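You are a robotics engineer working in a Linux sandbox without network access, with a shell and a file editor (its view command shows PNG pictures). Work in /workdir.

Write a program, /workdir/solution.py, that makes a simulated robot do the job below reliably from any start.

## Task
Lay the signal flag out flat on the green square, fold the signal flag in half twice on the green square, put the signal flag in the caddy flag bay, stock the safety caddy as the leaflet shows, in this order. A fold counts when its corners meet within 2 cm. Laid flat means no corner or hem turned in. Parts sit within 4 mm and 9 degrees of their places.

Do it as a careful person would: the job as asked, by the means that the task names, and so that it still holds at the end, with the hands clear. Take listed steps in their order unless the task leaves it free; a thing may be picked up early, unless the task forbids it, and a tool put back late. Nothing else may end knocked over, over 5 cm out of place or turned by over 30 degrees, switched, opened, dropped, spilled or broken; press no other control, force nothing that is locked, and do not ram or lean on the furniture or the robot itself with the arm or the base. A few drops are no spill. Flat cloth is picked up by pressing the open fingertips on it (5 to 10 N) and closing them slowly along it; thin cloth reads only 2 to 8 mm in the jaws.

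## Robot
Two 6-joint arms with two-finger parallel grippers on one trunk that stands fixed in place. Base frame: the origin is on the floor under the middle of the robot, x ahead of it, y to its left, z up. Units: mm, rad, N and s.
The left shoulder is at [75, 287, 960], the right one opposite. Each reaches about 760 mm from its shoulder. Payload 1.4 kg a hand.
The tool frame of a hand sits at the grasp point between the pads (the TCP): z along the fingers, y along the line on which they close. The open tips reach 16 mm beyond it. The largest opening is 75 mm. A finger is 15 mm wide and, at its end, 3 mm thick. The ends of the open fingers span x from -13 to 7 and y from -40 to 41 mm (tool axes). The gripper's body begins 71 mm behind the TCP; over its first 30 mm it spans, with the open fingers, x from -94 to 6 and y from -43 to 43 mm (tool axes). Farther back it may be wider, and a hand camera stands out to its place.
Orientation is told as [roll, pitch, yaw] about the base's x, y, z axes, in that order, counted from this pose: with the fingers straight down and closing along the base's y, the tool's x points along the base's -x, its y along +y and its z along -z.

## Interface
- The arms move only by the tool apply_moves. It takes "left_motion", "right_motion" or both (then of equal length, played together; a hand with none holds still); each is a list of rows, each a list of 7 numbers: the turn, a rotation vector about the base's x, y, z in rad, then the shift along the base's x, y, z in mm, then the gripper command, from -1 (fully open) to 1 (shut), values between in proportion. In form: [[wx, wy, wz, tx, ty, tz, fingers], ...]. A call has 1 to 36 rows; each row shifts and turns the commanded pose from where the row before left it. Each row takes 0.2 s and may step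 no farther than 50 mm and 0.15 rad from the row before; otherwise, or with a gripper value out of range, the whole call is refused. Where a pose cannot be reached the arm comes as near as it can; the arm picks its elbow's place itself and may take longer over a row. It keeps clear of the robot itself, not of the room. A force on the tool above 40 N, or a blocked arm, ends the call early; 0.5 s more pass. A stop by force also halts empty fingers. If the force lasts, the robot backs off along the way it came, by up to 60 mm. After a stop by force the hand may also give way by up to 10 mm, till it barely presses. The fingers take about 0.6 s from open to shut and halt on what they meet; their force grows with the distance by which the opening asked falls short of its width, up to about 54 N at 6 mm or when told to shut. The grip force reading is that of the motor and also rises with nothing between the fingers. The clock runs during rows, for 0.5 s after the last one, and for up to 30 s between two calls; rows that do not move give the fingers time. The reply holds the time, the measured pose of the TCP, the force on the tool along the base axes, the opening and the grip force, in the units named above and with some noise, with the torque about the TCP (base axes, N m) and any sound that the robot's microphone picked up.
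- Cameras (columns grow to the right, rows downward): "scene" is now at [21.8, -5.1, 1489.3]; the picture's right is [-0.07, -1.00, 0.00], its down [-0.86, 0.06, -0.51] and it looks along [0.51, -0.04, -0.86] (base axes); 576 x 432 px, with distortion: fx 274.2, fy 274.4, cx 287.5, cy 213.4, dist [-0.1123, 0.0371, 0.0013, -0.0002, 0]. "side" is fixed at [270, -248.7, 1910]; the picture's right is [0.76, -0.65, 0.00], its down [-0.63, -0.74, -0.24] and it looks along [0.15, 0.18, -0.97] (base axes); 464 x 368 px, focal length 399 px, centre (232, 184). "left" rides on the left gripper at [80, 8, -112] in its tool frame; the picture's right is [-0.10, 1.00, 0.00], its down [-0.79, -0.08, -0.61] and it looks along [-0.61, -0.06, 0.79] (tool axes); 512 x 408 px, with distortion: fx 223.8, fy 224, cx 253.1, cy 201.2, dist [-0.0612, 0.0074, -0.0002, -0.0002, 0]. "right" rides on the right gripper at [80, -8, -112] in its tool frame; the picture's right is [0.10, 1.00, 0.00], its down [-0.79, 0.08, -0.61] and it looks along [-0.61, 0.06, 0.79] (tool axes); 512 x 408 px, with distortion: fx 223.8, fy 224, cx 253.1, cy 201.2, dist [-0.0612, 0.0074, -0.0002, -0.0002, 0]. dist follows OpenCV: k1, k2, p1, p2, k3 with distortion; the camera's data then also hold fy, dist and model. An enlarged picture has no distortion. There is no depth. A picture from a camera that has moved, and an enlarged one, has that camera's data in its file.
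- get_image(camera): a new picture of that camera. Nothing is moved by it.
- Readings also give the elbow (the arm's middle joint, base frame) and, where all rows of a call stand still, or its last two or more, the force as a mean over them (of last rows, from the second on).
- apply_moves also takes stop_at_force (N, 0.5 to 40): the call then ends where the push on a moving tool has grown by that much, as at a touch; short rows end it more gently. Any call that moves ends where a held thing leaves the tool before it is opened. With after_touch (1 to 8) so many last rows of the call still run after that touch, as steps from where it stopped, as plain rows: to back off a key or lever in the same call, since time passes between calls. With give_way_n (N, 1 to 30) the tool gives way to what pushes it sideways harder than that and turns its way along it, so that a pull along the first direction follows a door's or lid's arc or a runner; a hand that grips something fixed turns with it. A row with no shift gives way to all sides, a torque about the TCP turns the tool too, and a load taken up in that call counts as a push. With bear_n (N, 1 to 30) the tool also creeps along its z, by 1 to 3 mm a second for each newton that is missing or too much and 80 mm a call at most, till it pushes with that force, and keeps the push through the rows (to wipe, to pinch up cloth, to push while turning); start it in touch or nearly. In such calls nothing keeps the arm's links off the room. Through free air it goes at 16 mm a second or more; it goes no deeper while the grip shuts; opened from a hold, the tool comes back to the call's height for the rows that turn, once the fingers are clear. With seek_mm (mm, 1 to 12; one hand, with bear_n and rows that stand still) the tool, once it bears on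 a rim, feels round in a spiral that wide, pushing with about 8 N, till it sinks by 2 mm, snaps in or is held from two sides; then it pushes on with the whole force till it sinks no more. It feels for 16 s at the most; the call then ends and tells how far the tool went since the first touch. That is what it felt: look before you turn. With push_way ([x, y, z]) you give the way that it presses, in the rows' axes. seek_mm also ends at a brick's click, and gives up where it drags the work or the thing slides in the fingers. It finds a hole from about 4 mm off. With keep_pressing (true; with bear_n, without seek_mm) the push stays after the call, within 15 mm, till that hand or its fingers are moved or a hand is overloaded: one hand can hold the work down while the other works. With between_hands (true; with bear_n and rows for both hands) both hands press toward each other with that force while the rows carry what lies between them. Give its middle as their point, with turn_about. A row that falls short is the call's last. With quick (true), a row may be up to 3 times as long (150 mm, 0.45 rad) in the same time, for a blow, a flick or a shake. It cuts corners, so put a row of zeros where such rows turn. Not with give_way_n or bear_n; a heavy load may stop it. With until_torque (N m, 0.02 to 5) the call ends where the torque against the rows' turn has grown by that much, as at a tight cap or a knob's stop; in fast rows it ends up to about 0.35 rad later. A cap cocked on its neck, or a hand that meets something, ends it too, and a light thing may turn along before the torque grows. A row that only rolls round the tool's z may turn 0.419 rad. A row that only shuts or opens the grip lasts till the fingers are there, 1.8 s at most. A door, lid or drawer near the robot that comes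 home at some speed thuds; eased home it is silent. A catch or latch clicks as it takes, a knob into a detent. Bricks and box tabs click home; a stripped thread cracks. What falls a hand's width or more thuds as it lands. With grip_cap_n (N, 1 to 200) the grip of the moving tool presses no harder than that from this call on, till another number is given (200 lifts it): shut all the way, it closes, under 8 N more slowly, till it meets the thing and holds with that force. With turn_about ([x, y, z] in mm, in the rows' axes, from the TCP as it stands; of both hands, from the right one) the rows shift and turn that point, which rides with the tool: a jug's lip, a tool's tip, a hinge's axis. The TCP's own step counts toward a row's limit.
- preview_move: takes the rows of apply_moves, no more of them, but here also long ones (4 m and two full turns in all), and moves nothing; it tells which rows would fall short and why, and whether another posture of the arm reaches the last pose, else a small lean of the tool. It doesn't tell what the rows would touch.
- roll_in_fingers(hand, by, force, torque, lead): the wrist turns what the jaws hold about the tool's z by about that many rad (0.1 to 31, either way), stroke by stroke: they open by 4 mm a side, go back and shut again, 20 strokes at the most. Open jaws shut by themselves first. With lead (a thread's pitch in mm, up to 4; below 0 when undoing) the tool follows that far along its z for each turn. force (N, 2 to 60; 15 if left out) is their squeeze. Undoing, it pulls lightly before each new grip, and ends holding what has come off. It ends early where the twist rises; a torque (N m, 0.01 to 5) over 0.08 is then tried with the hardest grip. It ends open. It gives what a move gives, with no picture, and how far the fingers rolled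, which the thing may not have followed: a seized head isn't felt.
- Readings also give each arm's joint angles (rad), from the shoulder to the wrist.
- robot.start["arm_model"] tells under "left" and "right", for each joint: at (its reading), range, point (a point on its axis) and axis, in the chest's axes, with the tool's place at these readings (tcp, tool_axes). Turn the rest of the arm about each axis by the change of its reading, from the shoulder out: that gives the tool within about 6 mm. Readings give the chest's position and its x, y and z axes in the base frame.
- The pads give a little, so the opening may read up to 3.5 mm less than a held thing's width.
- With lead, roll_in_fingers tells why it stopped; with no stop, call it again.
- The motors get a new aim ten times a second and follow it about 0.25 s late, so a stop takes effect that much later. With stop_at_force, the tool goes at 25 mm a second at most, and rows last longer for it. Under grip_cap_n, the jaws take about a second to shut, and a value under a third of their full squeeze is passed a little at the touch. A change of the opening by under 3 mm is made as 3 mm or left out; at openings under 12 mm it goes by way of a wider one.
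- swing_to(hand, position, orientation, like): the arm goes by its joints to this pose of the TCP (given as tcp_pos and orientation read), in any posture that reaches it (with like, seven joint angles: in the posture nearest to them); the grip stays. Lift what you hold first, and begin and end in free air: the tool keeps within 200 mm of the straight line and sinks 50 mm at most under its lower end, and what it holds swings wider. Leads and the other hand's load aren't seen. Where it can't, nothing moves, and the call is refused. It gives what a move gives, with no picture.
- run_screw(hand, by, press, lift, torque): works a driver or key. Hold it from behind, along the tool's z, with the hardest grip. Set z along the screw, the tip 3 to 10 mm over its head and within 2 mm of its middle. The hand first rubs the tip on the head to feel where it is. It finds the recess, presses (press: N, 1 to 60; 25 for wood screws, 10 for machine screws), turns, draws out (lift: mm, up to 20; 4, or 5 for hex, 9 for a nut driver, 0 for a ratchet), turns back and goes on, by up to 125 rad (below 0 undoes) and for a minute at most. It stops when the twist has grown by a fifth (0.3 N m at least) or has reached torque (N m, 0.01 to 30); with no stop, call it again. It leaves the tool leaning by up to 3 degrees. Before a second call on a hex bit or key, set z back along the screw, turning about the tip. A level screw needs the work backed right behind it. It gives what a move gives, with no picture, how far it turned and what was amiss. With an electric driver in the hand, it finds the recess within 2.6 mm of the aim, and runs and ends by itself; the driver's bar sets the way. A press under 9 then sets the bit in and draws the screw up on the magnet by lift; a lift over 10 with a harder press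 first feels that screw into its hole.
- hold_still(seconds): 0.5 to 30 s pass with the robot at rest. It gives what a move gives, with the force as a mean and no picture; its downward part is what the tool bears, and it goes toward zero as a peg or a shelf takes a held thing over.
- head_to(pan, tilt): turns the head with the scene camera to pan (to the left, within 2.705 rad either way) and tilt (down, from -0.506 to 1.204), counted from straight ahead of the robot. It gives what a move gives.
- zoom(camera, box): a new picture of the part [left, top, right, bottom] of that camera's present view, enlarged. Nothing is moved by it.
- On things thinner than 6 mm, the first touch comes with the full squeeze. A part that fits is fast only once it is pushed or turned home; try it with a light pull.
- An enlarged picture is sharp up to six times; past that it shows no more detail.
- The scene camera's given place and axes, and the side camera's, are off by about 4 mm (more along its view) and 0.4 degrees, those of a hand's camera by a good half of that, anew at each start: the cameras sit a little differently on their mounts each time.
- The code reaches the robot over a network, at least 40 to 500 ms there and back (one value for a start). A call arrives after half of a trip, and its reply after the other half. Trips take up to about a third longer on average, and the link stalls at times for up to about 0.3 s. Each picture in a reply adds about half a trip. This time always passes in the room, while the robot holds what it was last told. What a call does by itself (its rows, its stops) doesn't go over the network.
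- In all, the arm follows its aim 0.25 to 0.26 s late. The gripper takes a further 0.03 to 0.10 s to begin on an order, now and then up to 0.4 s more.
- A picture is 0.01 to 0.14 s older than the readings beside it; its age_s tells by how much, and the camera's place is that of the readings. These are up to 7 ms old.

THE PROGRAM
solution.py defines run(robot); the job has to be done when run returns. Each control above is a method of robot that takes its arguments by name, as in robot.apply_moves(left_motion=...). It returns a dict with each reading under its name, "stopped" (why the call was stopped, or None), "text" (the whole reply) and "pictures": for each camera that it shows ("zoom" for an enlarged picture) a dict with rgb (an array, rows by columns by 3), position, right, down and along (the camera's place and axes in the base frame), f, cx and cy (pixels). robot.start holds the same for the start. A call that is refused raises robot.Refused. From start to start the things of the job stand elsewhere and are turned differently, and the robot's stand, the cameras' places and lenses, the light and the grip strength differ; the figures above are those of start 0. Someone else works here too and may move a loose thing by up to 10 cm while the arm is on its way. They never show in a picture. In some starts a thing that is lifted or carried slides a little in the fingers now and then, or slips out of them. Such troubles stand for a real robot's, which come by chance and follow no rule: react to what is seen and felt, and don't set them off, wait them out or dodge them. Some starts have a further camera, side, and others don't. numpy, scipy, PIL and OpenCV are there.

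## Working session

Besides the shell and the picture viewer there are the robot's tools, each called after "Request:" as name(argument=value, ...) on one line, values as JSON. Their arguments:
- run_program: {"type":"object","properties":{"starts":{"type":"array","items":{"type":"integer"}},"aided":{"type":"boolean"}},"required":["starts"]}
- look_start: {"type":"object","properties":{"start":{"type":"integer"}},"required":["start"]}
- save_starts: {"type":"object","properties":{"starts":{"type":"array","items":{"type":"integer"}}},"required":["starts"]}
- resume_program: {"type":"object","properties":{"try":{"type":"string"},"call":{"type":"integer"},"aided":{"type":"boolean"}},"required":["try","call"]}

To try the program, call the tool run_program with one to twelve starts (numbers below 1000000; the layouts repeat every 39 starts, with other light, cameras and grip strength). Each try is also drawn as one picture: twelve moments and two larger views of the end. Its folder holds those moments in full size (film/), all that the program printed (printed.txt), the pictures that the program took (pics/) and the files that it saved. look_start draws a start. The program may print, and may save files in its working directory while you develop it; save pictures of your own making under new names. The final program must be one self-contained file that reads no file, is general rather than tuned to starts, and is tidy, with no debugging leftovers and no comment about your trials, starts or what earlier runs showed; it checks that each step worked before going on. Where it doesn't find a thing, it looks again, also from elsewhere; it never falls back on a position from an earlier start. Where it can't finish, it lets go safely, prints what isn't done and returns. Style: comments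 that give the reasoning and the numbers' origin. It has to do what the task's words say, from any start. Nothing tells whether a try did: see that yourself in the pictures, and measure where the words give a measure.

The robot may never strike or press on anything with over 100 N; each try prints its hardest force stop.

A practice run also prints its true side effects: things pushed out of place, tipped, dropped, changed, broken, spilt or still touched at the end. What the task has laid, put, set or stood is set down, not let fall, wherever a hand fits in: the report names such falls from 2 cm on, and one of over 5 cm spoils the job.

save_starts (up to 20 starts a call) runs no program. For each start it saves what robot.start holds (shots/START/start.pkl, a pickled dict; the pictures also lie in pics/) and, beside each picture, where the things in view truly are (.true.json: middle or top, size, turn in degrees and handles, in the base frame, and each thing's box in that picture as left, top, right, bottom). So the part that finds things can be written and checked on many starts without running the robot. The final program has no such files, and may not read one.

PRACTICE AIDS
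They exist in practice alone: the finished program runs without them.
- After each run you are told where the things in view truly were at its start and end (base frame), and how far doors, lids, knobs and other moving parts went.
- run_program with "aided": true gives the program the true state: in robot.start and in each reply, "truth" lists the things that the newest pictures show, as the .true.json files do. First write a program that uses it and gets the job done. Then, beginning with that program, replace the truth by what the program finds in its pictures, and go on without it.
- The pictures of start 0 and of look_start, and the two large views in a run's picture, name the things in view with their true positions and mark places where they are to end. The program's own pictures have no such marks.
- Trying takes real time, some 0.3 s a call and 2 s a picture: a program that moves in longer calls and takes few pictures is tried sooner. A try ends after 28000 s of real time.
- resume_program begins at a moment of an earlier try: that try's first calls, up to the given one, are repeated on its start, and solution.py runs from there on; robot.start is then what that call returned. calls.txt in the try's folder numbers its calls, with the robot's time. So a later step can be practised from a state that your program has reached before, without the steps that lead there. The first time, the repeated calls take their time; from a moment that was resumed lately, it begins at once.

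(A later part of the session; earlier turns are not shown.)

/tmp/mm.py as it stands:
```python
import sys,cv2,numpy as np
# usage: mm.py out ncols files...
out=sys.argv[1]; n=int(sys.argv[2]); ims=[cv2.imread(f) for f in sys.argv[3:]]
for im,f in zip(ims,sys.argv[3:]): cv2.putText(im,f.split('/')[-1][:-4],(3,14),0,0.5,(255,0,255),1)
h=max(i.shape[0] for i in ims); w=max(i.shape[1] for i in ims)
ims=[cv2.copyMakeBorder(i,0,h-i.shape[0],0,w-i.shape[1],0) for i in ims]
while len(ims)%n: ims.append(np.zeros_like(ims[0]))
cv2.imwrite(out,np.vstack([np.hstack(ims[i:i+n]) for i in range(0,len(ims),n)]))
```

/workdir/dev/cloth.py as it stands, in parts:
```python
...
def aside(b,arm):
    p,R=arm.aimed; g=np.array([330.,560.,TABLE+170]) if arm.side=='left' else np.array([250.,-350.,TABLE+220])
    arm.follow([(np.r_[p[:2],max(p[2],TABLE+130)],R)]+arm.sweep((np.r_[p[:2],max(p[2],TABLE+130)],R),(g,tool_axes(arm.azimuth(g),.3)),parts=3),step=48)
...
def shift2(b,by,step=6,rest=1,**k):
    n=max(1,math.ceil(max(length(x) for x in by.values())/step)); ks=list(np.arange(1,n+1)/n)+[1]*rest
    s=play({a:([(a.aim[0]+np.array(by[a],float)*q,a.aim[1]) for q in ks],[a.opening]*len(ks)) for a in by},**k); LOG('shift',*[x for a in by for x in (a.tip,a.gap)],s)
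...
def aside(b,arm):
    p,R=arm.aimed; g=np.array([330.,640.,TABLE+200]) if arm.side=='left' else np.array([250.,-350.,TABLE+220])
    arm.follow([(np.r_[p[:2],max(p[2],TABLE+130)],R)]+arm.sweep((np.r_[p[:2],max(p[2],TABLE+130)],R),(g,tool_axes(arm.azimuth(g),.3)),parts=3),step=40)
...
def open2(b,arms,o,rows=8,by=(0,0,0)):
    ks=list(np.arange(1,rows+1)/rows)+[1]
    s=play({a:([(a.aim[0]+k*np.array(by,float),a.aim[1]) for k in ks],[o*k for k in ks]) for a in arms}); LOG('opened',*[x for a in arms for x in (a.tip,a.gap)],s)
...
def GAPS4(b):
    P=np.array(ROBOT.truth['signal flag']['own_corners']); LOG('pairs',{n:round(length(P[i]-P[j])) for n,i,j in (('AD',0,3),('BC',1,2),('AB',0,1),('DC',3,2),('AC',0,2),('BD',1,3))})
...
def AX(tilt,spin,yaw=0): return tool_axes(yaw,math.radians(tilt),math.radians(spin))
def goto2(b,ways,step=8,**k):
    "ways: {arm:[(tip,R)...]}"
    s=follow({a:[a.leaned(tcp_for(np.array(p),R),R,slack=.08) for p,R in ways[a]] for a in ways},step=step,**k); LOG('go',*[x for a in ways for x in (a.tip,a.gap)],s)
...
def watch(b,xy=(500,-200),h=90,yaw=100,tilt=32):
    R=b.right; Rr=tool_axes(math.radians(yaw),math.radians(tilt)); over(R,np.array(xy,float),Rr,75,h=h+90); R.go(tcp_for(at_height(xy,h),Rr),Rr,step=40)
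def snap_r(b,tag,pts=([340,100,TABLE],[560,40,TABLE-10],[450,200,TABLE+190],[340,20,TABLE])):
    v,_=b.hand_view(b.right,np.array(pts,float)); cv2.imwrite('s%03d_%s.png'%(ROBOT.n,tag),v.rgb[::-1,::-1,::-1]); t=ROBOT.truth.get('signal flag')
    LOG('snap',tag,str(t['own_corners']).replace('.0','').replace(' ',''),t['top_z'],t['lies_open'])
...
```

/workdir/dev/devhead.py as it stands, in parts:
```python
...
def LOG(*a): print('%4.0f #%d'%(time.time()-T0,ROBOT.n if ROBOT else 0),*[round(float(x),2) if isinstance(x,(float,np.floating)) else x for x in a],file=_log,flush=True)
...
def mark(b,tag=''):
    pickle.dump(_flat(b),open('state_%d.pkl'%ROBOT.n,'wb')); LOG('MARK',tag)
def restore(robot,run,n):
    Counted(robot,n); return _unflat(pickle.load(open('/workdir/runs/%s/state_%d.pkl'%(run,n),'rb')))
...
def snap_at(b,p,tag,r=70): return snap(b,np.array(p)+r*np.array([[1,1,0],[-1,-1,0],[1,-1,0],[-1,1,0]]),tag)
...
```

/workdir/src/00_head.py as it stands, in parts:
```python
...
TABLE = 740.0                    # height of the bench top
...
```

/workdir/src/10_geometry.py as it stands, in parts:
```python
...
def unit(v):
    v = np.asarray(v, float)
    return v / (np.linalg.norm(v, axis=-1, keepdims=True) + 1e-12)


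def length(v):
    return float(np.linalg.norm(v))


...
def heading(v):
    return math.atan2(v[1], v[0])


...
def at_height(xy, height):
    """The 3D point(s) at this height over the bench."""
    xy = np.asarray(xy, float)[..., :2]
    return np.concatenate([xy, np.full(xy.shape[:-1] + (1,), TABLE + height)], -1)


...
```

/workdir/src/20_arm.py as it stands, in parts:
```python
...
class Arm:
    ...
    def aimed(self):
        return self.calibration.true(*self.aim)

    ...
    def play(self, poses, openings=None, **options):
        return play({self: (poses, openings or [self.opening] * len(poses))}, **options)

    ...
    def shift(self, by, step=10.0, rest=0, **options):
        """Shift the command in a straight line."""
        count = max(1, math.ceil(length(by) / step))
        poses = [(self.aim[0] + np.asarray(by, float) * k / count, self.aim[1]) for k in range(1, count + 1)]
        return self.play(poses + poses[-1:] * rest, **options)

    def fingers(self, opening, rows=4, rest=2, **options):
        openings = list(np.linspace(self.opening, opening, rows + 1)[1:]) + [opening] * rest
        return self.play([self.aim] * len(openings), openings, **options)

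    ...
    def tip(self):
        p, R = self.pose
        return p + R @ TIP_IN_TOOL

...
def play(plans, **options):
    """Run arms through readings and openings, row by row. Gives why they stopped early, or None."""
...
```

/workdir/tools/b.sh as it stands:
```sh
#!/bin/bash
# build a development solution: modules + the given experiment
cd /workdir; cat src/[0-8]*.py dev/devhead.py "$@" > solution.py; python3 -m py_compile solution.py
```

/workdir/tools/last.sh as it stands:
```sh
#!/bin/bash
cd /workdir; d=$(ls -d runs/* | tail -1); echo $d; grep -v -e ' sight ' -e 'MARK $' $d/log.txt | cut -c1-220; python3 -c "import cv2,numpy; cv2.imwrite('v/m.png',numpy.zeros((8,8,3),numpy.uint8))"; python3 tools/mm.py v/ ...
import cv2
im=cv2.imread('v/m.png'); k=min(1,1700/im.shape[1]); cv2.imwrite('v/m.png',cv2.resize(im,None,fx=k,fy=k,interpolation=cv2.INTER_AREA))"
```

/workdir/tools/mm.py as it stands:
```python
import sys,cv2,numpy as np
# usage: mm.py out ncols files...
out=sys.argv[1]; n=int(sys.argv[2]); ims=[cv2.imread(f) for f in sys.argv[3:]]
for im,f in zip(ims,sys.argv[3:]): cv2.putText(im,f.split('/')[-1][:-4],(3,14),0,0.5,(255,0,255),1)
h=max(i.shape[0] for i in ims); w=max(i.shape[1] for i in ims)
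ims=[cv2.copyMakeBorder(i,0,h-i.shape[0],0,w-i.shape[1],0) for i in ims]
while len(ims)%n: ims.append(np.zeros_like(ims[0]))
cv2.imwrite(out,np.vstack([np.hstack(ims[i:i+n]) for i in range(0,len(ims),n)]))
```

Request:
resume_program(try="092_start0", call=309, aided=true)

```text
start 0: the program ran to its end; ended at 705 s after 32 calls; force stops 0; side effects: none; picture: runs/099_start0/film.png
truly, at the start (base frame, mm): signal flag middle [485.0, 176.0, 743.0], its own corners [[326.0, 320.0, 740.0], [334.0, 25.0, 740.0], [550.0, 239.0, 741.0], [629.0, 351.0, 740.0]], 74% lying open; green square top [485.0, 215.0, 740.0], turned -90.0 degrees; caddy flag bay top [437.0, -135.0, 744.0], turned -90.0 degrees; signal horn middle [485.0, -342.0, 804.0], turned 43.0 degrees; flashlight middle [572.0, -547.0, 797.0], turned 57.0 degrees; spare plug tube middle [487.0, -420.0, 790.0], turned -137.0 degrees; shear pin tube middle [365.0, -455.0, 775.0], turned -53.0 degrees; large bung middle [425.0, -474.0, 782.0], turned 18.0 degrees; medium bung middle [553.0, -440.0, 776.0], turned -125.0 degrees; small bung middle [420.0, -359.0, 770.0], turned -109.0 degrees; patch tub middle [360.0, -324.0, 778.0], turned -177.0 degrees; safety caddy middle [500.0, -135.0, 760.0], turned -90.0 degrees
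truly, at the end (base frame, mm): signal flag middle [421.0, 71.0, 752.0], its own corners [[487.0, 144.0, 740.0], [489.0, 161.0, 758.0], [484.0, 155.0, 740.0], [464.0, 124.0, 742.0]], 19% lying open; green square top [485.0, 215.0, 740.0], turned -90.0 degrees; caddy flag bay top [437.0, -135.0, 744.0], turned -90.0 degrees; signal horn middle [485.0, -342.0, 804.0], turned 43.0 degrees; flashlight middle [572.0, -547.0, 797.0], turned 57.0 degrees; spare plug tube middle [487.0, -420.0, 790.0], turned -137.0 degrees; shear pin tube middle [365.0, -455.0, 775.0], turned -53.0 degrees; large bung middle [425.0, -474.0, 782.0], turned 18.0 degrees; medium bung middle [553.0, -440.0, 776.0], turned -125.0 degrees; small bung middle [420.0, -359.0, 770.0], turned -109.0 degrees; patch tub middle [360.0, -324.0, 778.0], turned -177.0 degrees; safety caddy middle [500.0, -135.0, 760.0], turned -90.0 degrees
```

```bash
cd /workdir; tools/last.sh 4
```

```text
runs/099_start0
 205 #311 snap start [[490,2,746],[499,17,740],[489,6,740],[473,61,755]] 783.0 0.24
 237 #317 down [-0.52 -1.03 -3.41] [0.3  0.87 6.09] -0.28
 252 #319 closed [417.12 184.38 736.98] 54.6 None
 269 #321 closed [416.92 175.12 736.97] 36.2 None
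 285 #323 closed [416.38 167.47 737.19] 17.8 None
 295 #325 gap 2.4
 317 #327 shift [416.83 159.18 750.6 ] 2.2 None
 317 #327 MARK held
 349 #328 go [420.51 123.89 910.72] 2.2 None
 351 #329 snap c0 [[500,88,768],[492,146,765],[501,105,766],[482,96,814]] 937.0 0.08
 369 #330 go [419.28 213.06 928.67] 2.2 None
 372 #331 snap c1 [[501,175,787],[493,231,783],[502,193,784],[482,182,829]] 956.0 0.08
 389 #332 go [417.14 155.31 875.64] 2.2 None
 391 #333 snap c2 [[489,132,740],[493,189,740],[492,167,740],[471,127,778]] 901.0 0.09
 411 #334 go [416.3   95.33 827.1 ] 2.2 None
 413 #335 snap c3 [[487,143,740],[488,187,755],[486,157,740],[466,122,742]] 855.0 0.13
 436 #336 go [420.05  32.93 761.44] 2.2 None
 439 #337 snap c4 [[487,144,740],[488,170,758],[485,156,740],[465,121,741]] 806.0 0.17
 451 #338 opened [420.51  32.2  760.84] 29.8 None
 463 #339 shift [420.32  33.88 826.32] 29.8 None
 485 #341 snap end [[487,144,740],[489,161,758],[484,155,740],[464,124,742]] 792.0 0.19
 485 #341 pairs {'AD': 31, 'BC': 20, 'AB': 25, 'DC': 37, 'AC': 11, 'BD': 47}
 485 #341 MARK e
```

View /workdir/v/m.png

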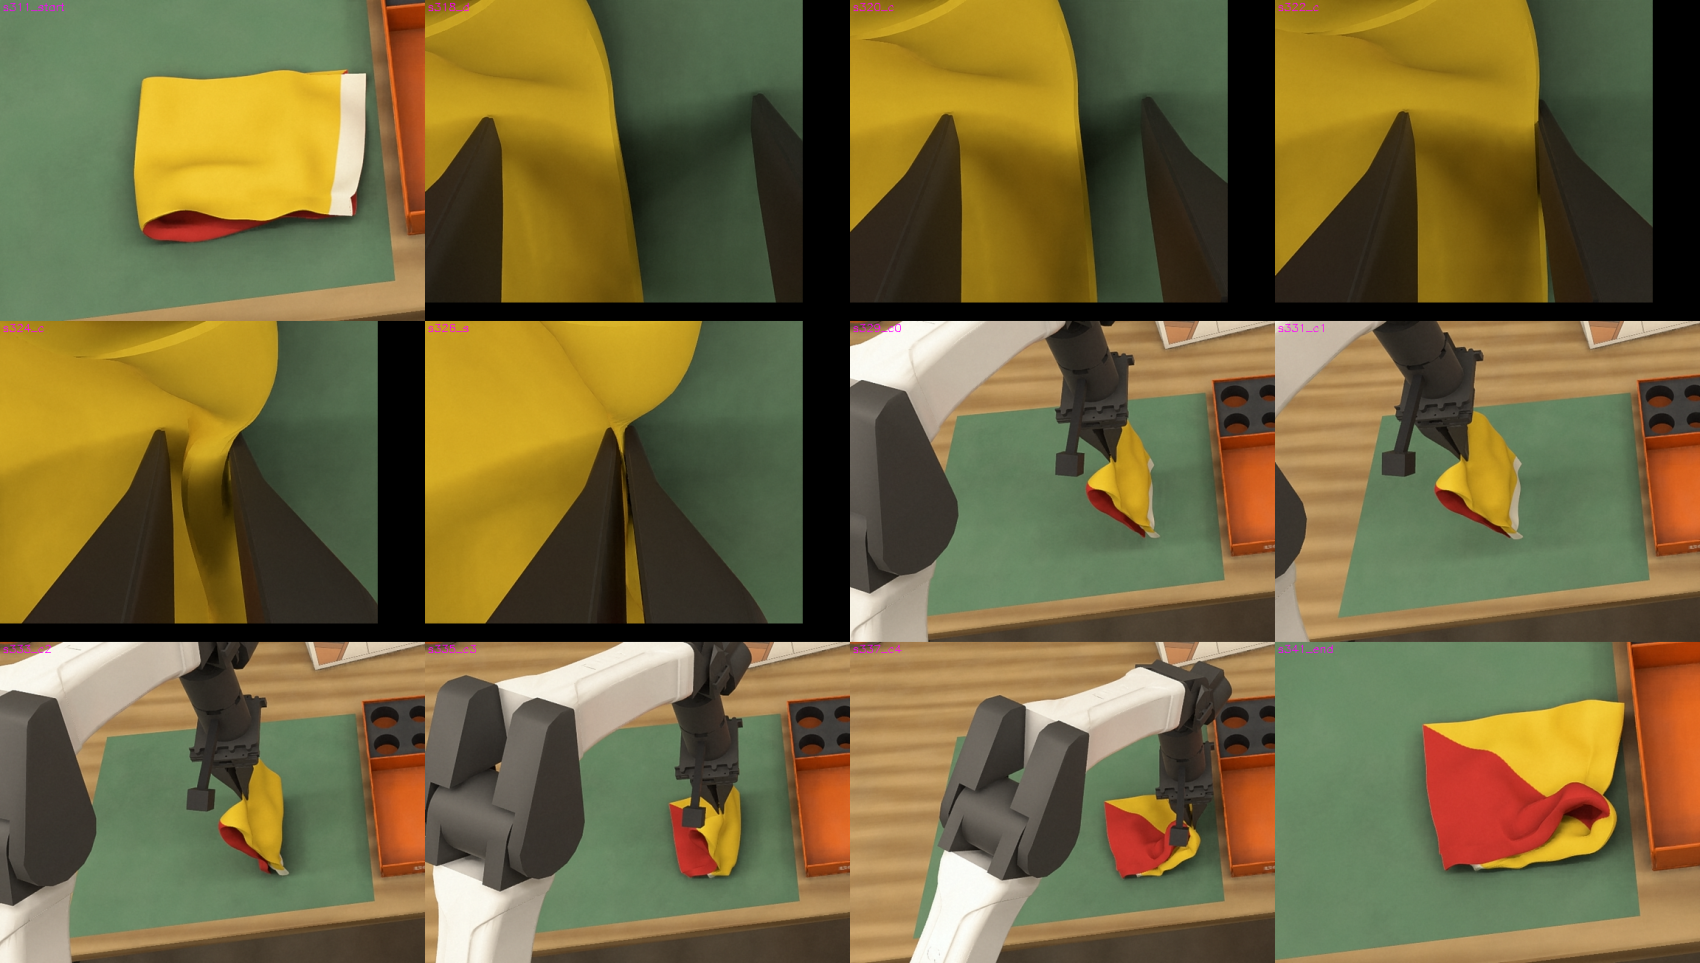

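```bash
cd /workdir; cat >> dev/cloth.py <<'E'
def deep_try(robot,first,slide,rest,o=30,step=11,ck=('086_start0',289),e=(364.7,36.6),back=8):
    b=restore(robot,*ck); L=b.left; s0=L.tip[:2]; e=np.array(e); d=unit(e-s0); n=length(e-s0); u=np.array([-d[1],d[0]]); yaw=heading(u)
    P=lambda y,h,x,s,t,w=0:(at_height(s0+d*y+u*x,h),AX(t,s,yaw+math.radians(w)))
    watch(b,(470,-190),h=110,tilt=28)
    goto2(b,{L:[P(*q) for q in first]},step=step); snap_r(b,'flip'); mark(b)
    open2(b,(L,),o,rows=4); snap_r(b,'open')
    z=L.aimed[1][:,2]; L.shift(z*slide-np.r_[d*back,0],step=6,rest=1); LOG(L.tip); snap_r(b,'slid'); mark(b)
    L.fingers(19,rows=2,rest=0); L.play([L.aim],[0]); LOG('gap',L.gap); snap_r(b,'shut'); mark(b,'deep')
    x=first[-1][2]+slide*math.sin(math.radians(first[-1][4]))
    for j,pts in enumerate(rest):
        goto2(b,{L:[P(n+q[0]-back,q[1],x+q[2],*q[3:]) for q in pts]},step=step); snap_r(b,'t%d'%j); mark(b)
    open2(b,(L,),24,rows=4); z=L.aimed[1][:,2]; L.shift(np.r_[d*35,0]-z*20,step=6); shift2(b,{L:[-20,0,70]},step=15)
    aside(b,L); snap_at(b,[430,130,TABLE],'end',r=110); GAPS4(b); mark(b,'e')
E
cat > dev/e88.py <<'E'
def run(robot): deep_try(robot,[(12,28,0,65,45),(45,50,0,30,47),(90,55,0,-10,48),(130,58,5,-55,52),(150,57,5,-90,56)],55,([(-100,50,0,-85,60)],[(0,35,0,-90,60)],[(0,16,-3,-90,58)]))
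E
tools/b.sh dev/cloth.py dev/e88.py
```

```text
(no output)
```

Request:
resume_program(try="086_start0", call=289, aided=true)

```text
start 0: the program ran to its end; ended at 658 s after 22 calls; force stops 0; side effects: none; picture: runs/100_start0/film.png
truly, at the start (base frame, mm): signal flag middle [485.0, 176.0, 743.0], its own corners [[326.0, 320.0, 740.0], [334.0, 25.0, 740.0], [550.0, 239.0, 741.0], [629.0, 351.0, 740.0]], 74% lying open; green square top [485.0, 215.0, 740.0], turned -90.0 degrees; caddy flag bay top [437.0, -135.0, 744.0], turned -90.0 degrees; signal horn middle [485.0, -342.0, 804.0], turned 43.0 degrees; flashlight middle [572.0, -547.0, 797.0], turned 57.0 degrees; spare plug tube middle [487.0, -420.0, 790.0], turned -137.0 degrees; shear pin tube middle [365.0, -455.0, 775.0], turned -53.0 degrees; large bung middle [425.0, -474.0, 782.0], turned 18.0 degrees; medium bung middle [553.0, -440.0, 776.0], turned -125.0 degrees; small bung middle [420.0, -359.0, 770.0], turned -109.0 degrees; patch tub middle [360.0, -324.0, 778.0], turned -177.0 degrees; safety caddy middle [500.0, -135.0, 760.0], turned -90.0 degrees
truly, at the end (base frame, mm): signal flag middle [427.0, 182.0, 746.0], its own corners [[498.0, 228.0, 748.0], [499.0, 18.0, 740.0], [492.0, 13.0, 741.0], [482.0, 224.0, 741.0]], 36% lying open; green square top [485.0, 215.0, 740.0], turned -90.0 degrees; caddy flag bay top [437.0, -135.0, 744.0], turned -90.0 degrees; signal horn middle [485.0, -342.0, 804.0], turned 43.0 degrees; flashlight middle [572.0, -547.0, 797.0], turned 57.0 degrees; spare plug tube middle [487.0, -420.0, 790.0], turned -137.0 degrees; shear pin tube middle [365.0, -455.0, 775.0], turned -53.0 degrees; large bung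 middle [425.0, -474.0, 782.0], turned 18.0 degrees; medium bung middle [553.0, -440.0, 776.0], turned -125.0 degrees; small bung middle [420.0, -359.0, 770.0], turned -109.0 degrees; patch tub middle [360.0, -324.0, 778.0], turned -177.0 degrees; safety caddy middle [500.0, -135.0, 760.0], turned -90.0 degrees; caddy leaflet middle [916.0, -123.0, 873.0], turned -78.0 degrees
```

```bash
cd /workdir; tools/last.sh 4
```

```text
runs/100_start0
  69 #292 go [374.38 229.78 797.93] 1.8 None
  70 #293 snap flip [[485,205,742],[499,18,740],[493,13,741],[478,225,741]] 813.0 0.35
  78 #294 opened [374.86 229.49 798.42] 29.8 None
  80 #295 snap open [[495,225,749],[499,18,740],[492,13,741],[482,224,741]] 782.0 0.36
  91 #296 [420.39 240.39 769.52]
  93 #297 snap slid [[498,227,748],[499,18,740],[492,13,741],[482,224,741]] 779.0 0.36
 100 #299 gap 0.0
 101 #300 snap shut [[498,228,748],[499,18,740],[492,13,741],[482,224,741]] 781.0 0.36
 101 #300 MARK deep
 102 #301 go [422.18 140.09 793.72] 0.0 None
 103 #302 snap t0 [[498,228,748],[499,18,740],[492,13,741],[482,224,741]] 781.0 0.36
 104 #303 go [417.57  39.41 780.96] 0.0 None
 105 #304 snap t1 [[498,228,748],[499,18,740],[492,13,741],[482,224,741]] 781.0 0.36
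 106 #305 go [414.67  43.52 763.47] 0.0 None
 107 #306 snap t2 [[498,228,748],[499,18,740],[492,13,741],[482,224,741]] 781.0 0.36
 108 #307 opened [419.76  44.53 774.89] 22.7 None
 111 #309 shift [374.42   4.96 836.63] 23.5 None
 115 #311 snap end [[498,228,748],[499,18,740],[492,13,741],[482,224,741]] 781.0 0.36
 115 #311 pairs {'AD': 18, 'BC': 9, 'AB': 210, 'DC': 211, 'AC': 215, 'BD': 207}
 115 #311 MARK e
```

View /workdir/v/m.png

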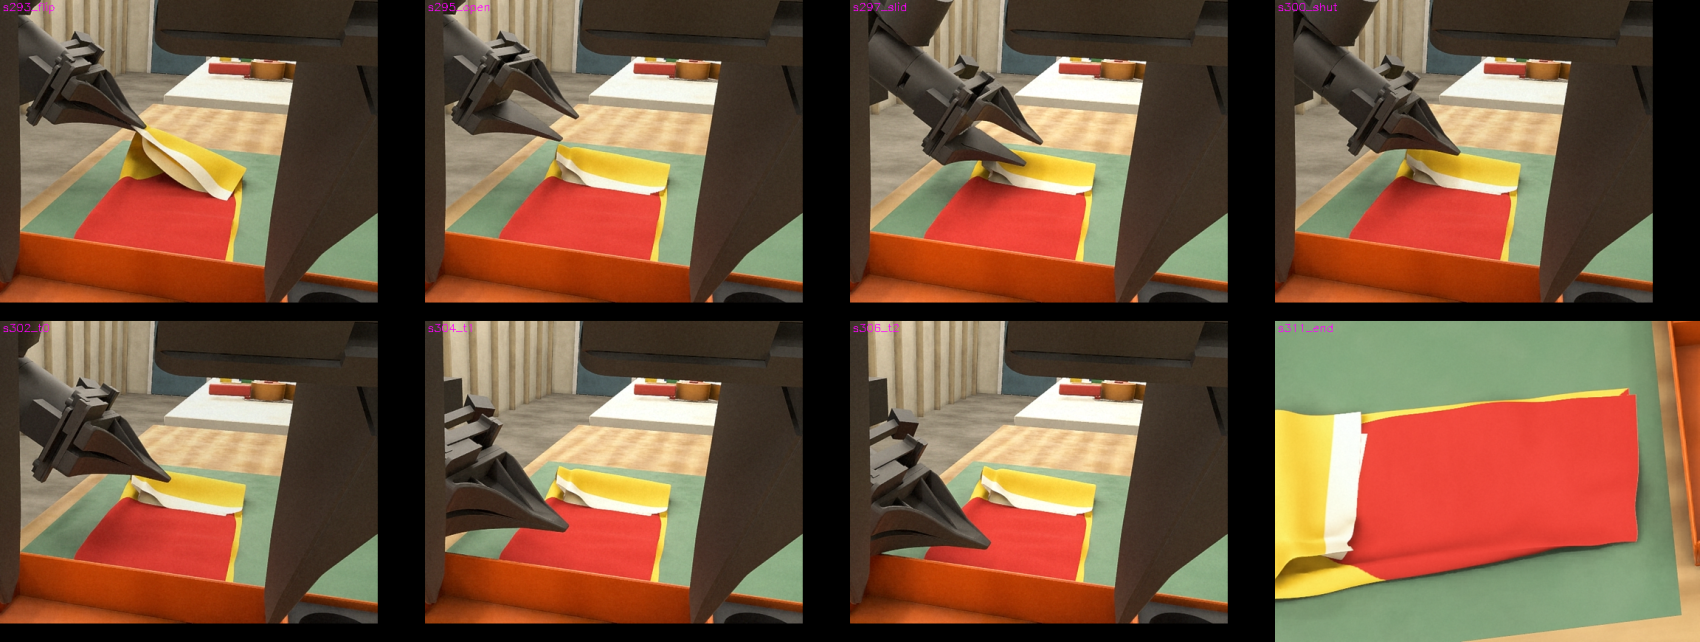

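```bash
cd /workdir; ls; ls dev src tools; wc -l src/*.py dev/cloth.py dev/devhead.py; cat tools/b.sh tools/last.sh
```

```text
__pycache__
dev
pics
runs
shots
solution.py
src
start0
tools
v
dev:
base.py
cam0.py
cloth.py
devhead.py
e1.py
e10.py
e11.py
e12.py
e13.py
e14.py
e15.py
e16.py
e17.py
e18.py
e19.py
e2.py
e20.py
e21.py
e22.py
e23.py
e24.py
e25.py
e26.py
e27.py
e28.py
e29.py
e3.py
e30.py
e31.py
e32.py
e33.py
e34.py
e35.py
e36.py
e37.py
e38.py
e39.py
e4.py
e40.py
e41.py
e42.py
e43.py
e44.py
e45.py
e46.py
e47.py
e48.py
e49.py
e5.py
e50.py
e51.py
e52.py
e53.py
e54.py
e55.py
e56.py
e57.py
e58.py
e59.py
e6.py
e60.py
e61.py
e62.py
e63.py
e64.py
e65.py
e66.py
e67.py
e68.py
e69.py
e7.py
e70.py
e71.py
e72.py
e73.py
e74.py
e75.py
e76.py
e77.py
e78.py
e79.py
e8.py
e80.py
e81.py
e82.py
e83.py
e84.py
e85.py
e86.py
e87.py
e88.py
e9.py
kin0.py
lay.py
n.py
pnp0.py

src:
00_head.py
10_geometry.py
20_arm.py
30_bench.py

tools:
b.sh
last.sh
mm.py
st.py
two.py
   37 src/00_head.py
  280 src/10_geometry.py
  289 src/20_arm.py
  170 src/30_bench.py
  423 dev/cloth.py
   59 dev/devhead.py
 1258 total
#!/bin/bash
# build a development solution: modules + the given experiment
cd /workdir; cat src/[0-8]*.py dev/devhead.py "$@" > solution.py; python3 -m py_compile solution.py
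#!/bin/bash
cd /workdir; d=$(ls -d runs/* | tail -1); echo $d; grep -v -e ' sight ' -e 'MARK $' $d/log.txt | cut -c1-220; python3 -c "import cv2,numpy; cv2.imwrite('v/m.png',numpy.zeros((8,8,3),numpy.uint8))"; python3 tools/mm.py v/m.png ${1:-4} $d/s[0-9]*.png; python3 -c "
import cv2
im=cv2.imread('v/m.png'); k=min(1,1700/im.shape[1]); cv2.imwrite('v/m.png',cv2.resize(im,None,fx=k,fy=k,interpolation=cv2.INTER_AREA))"
```

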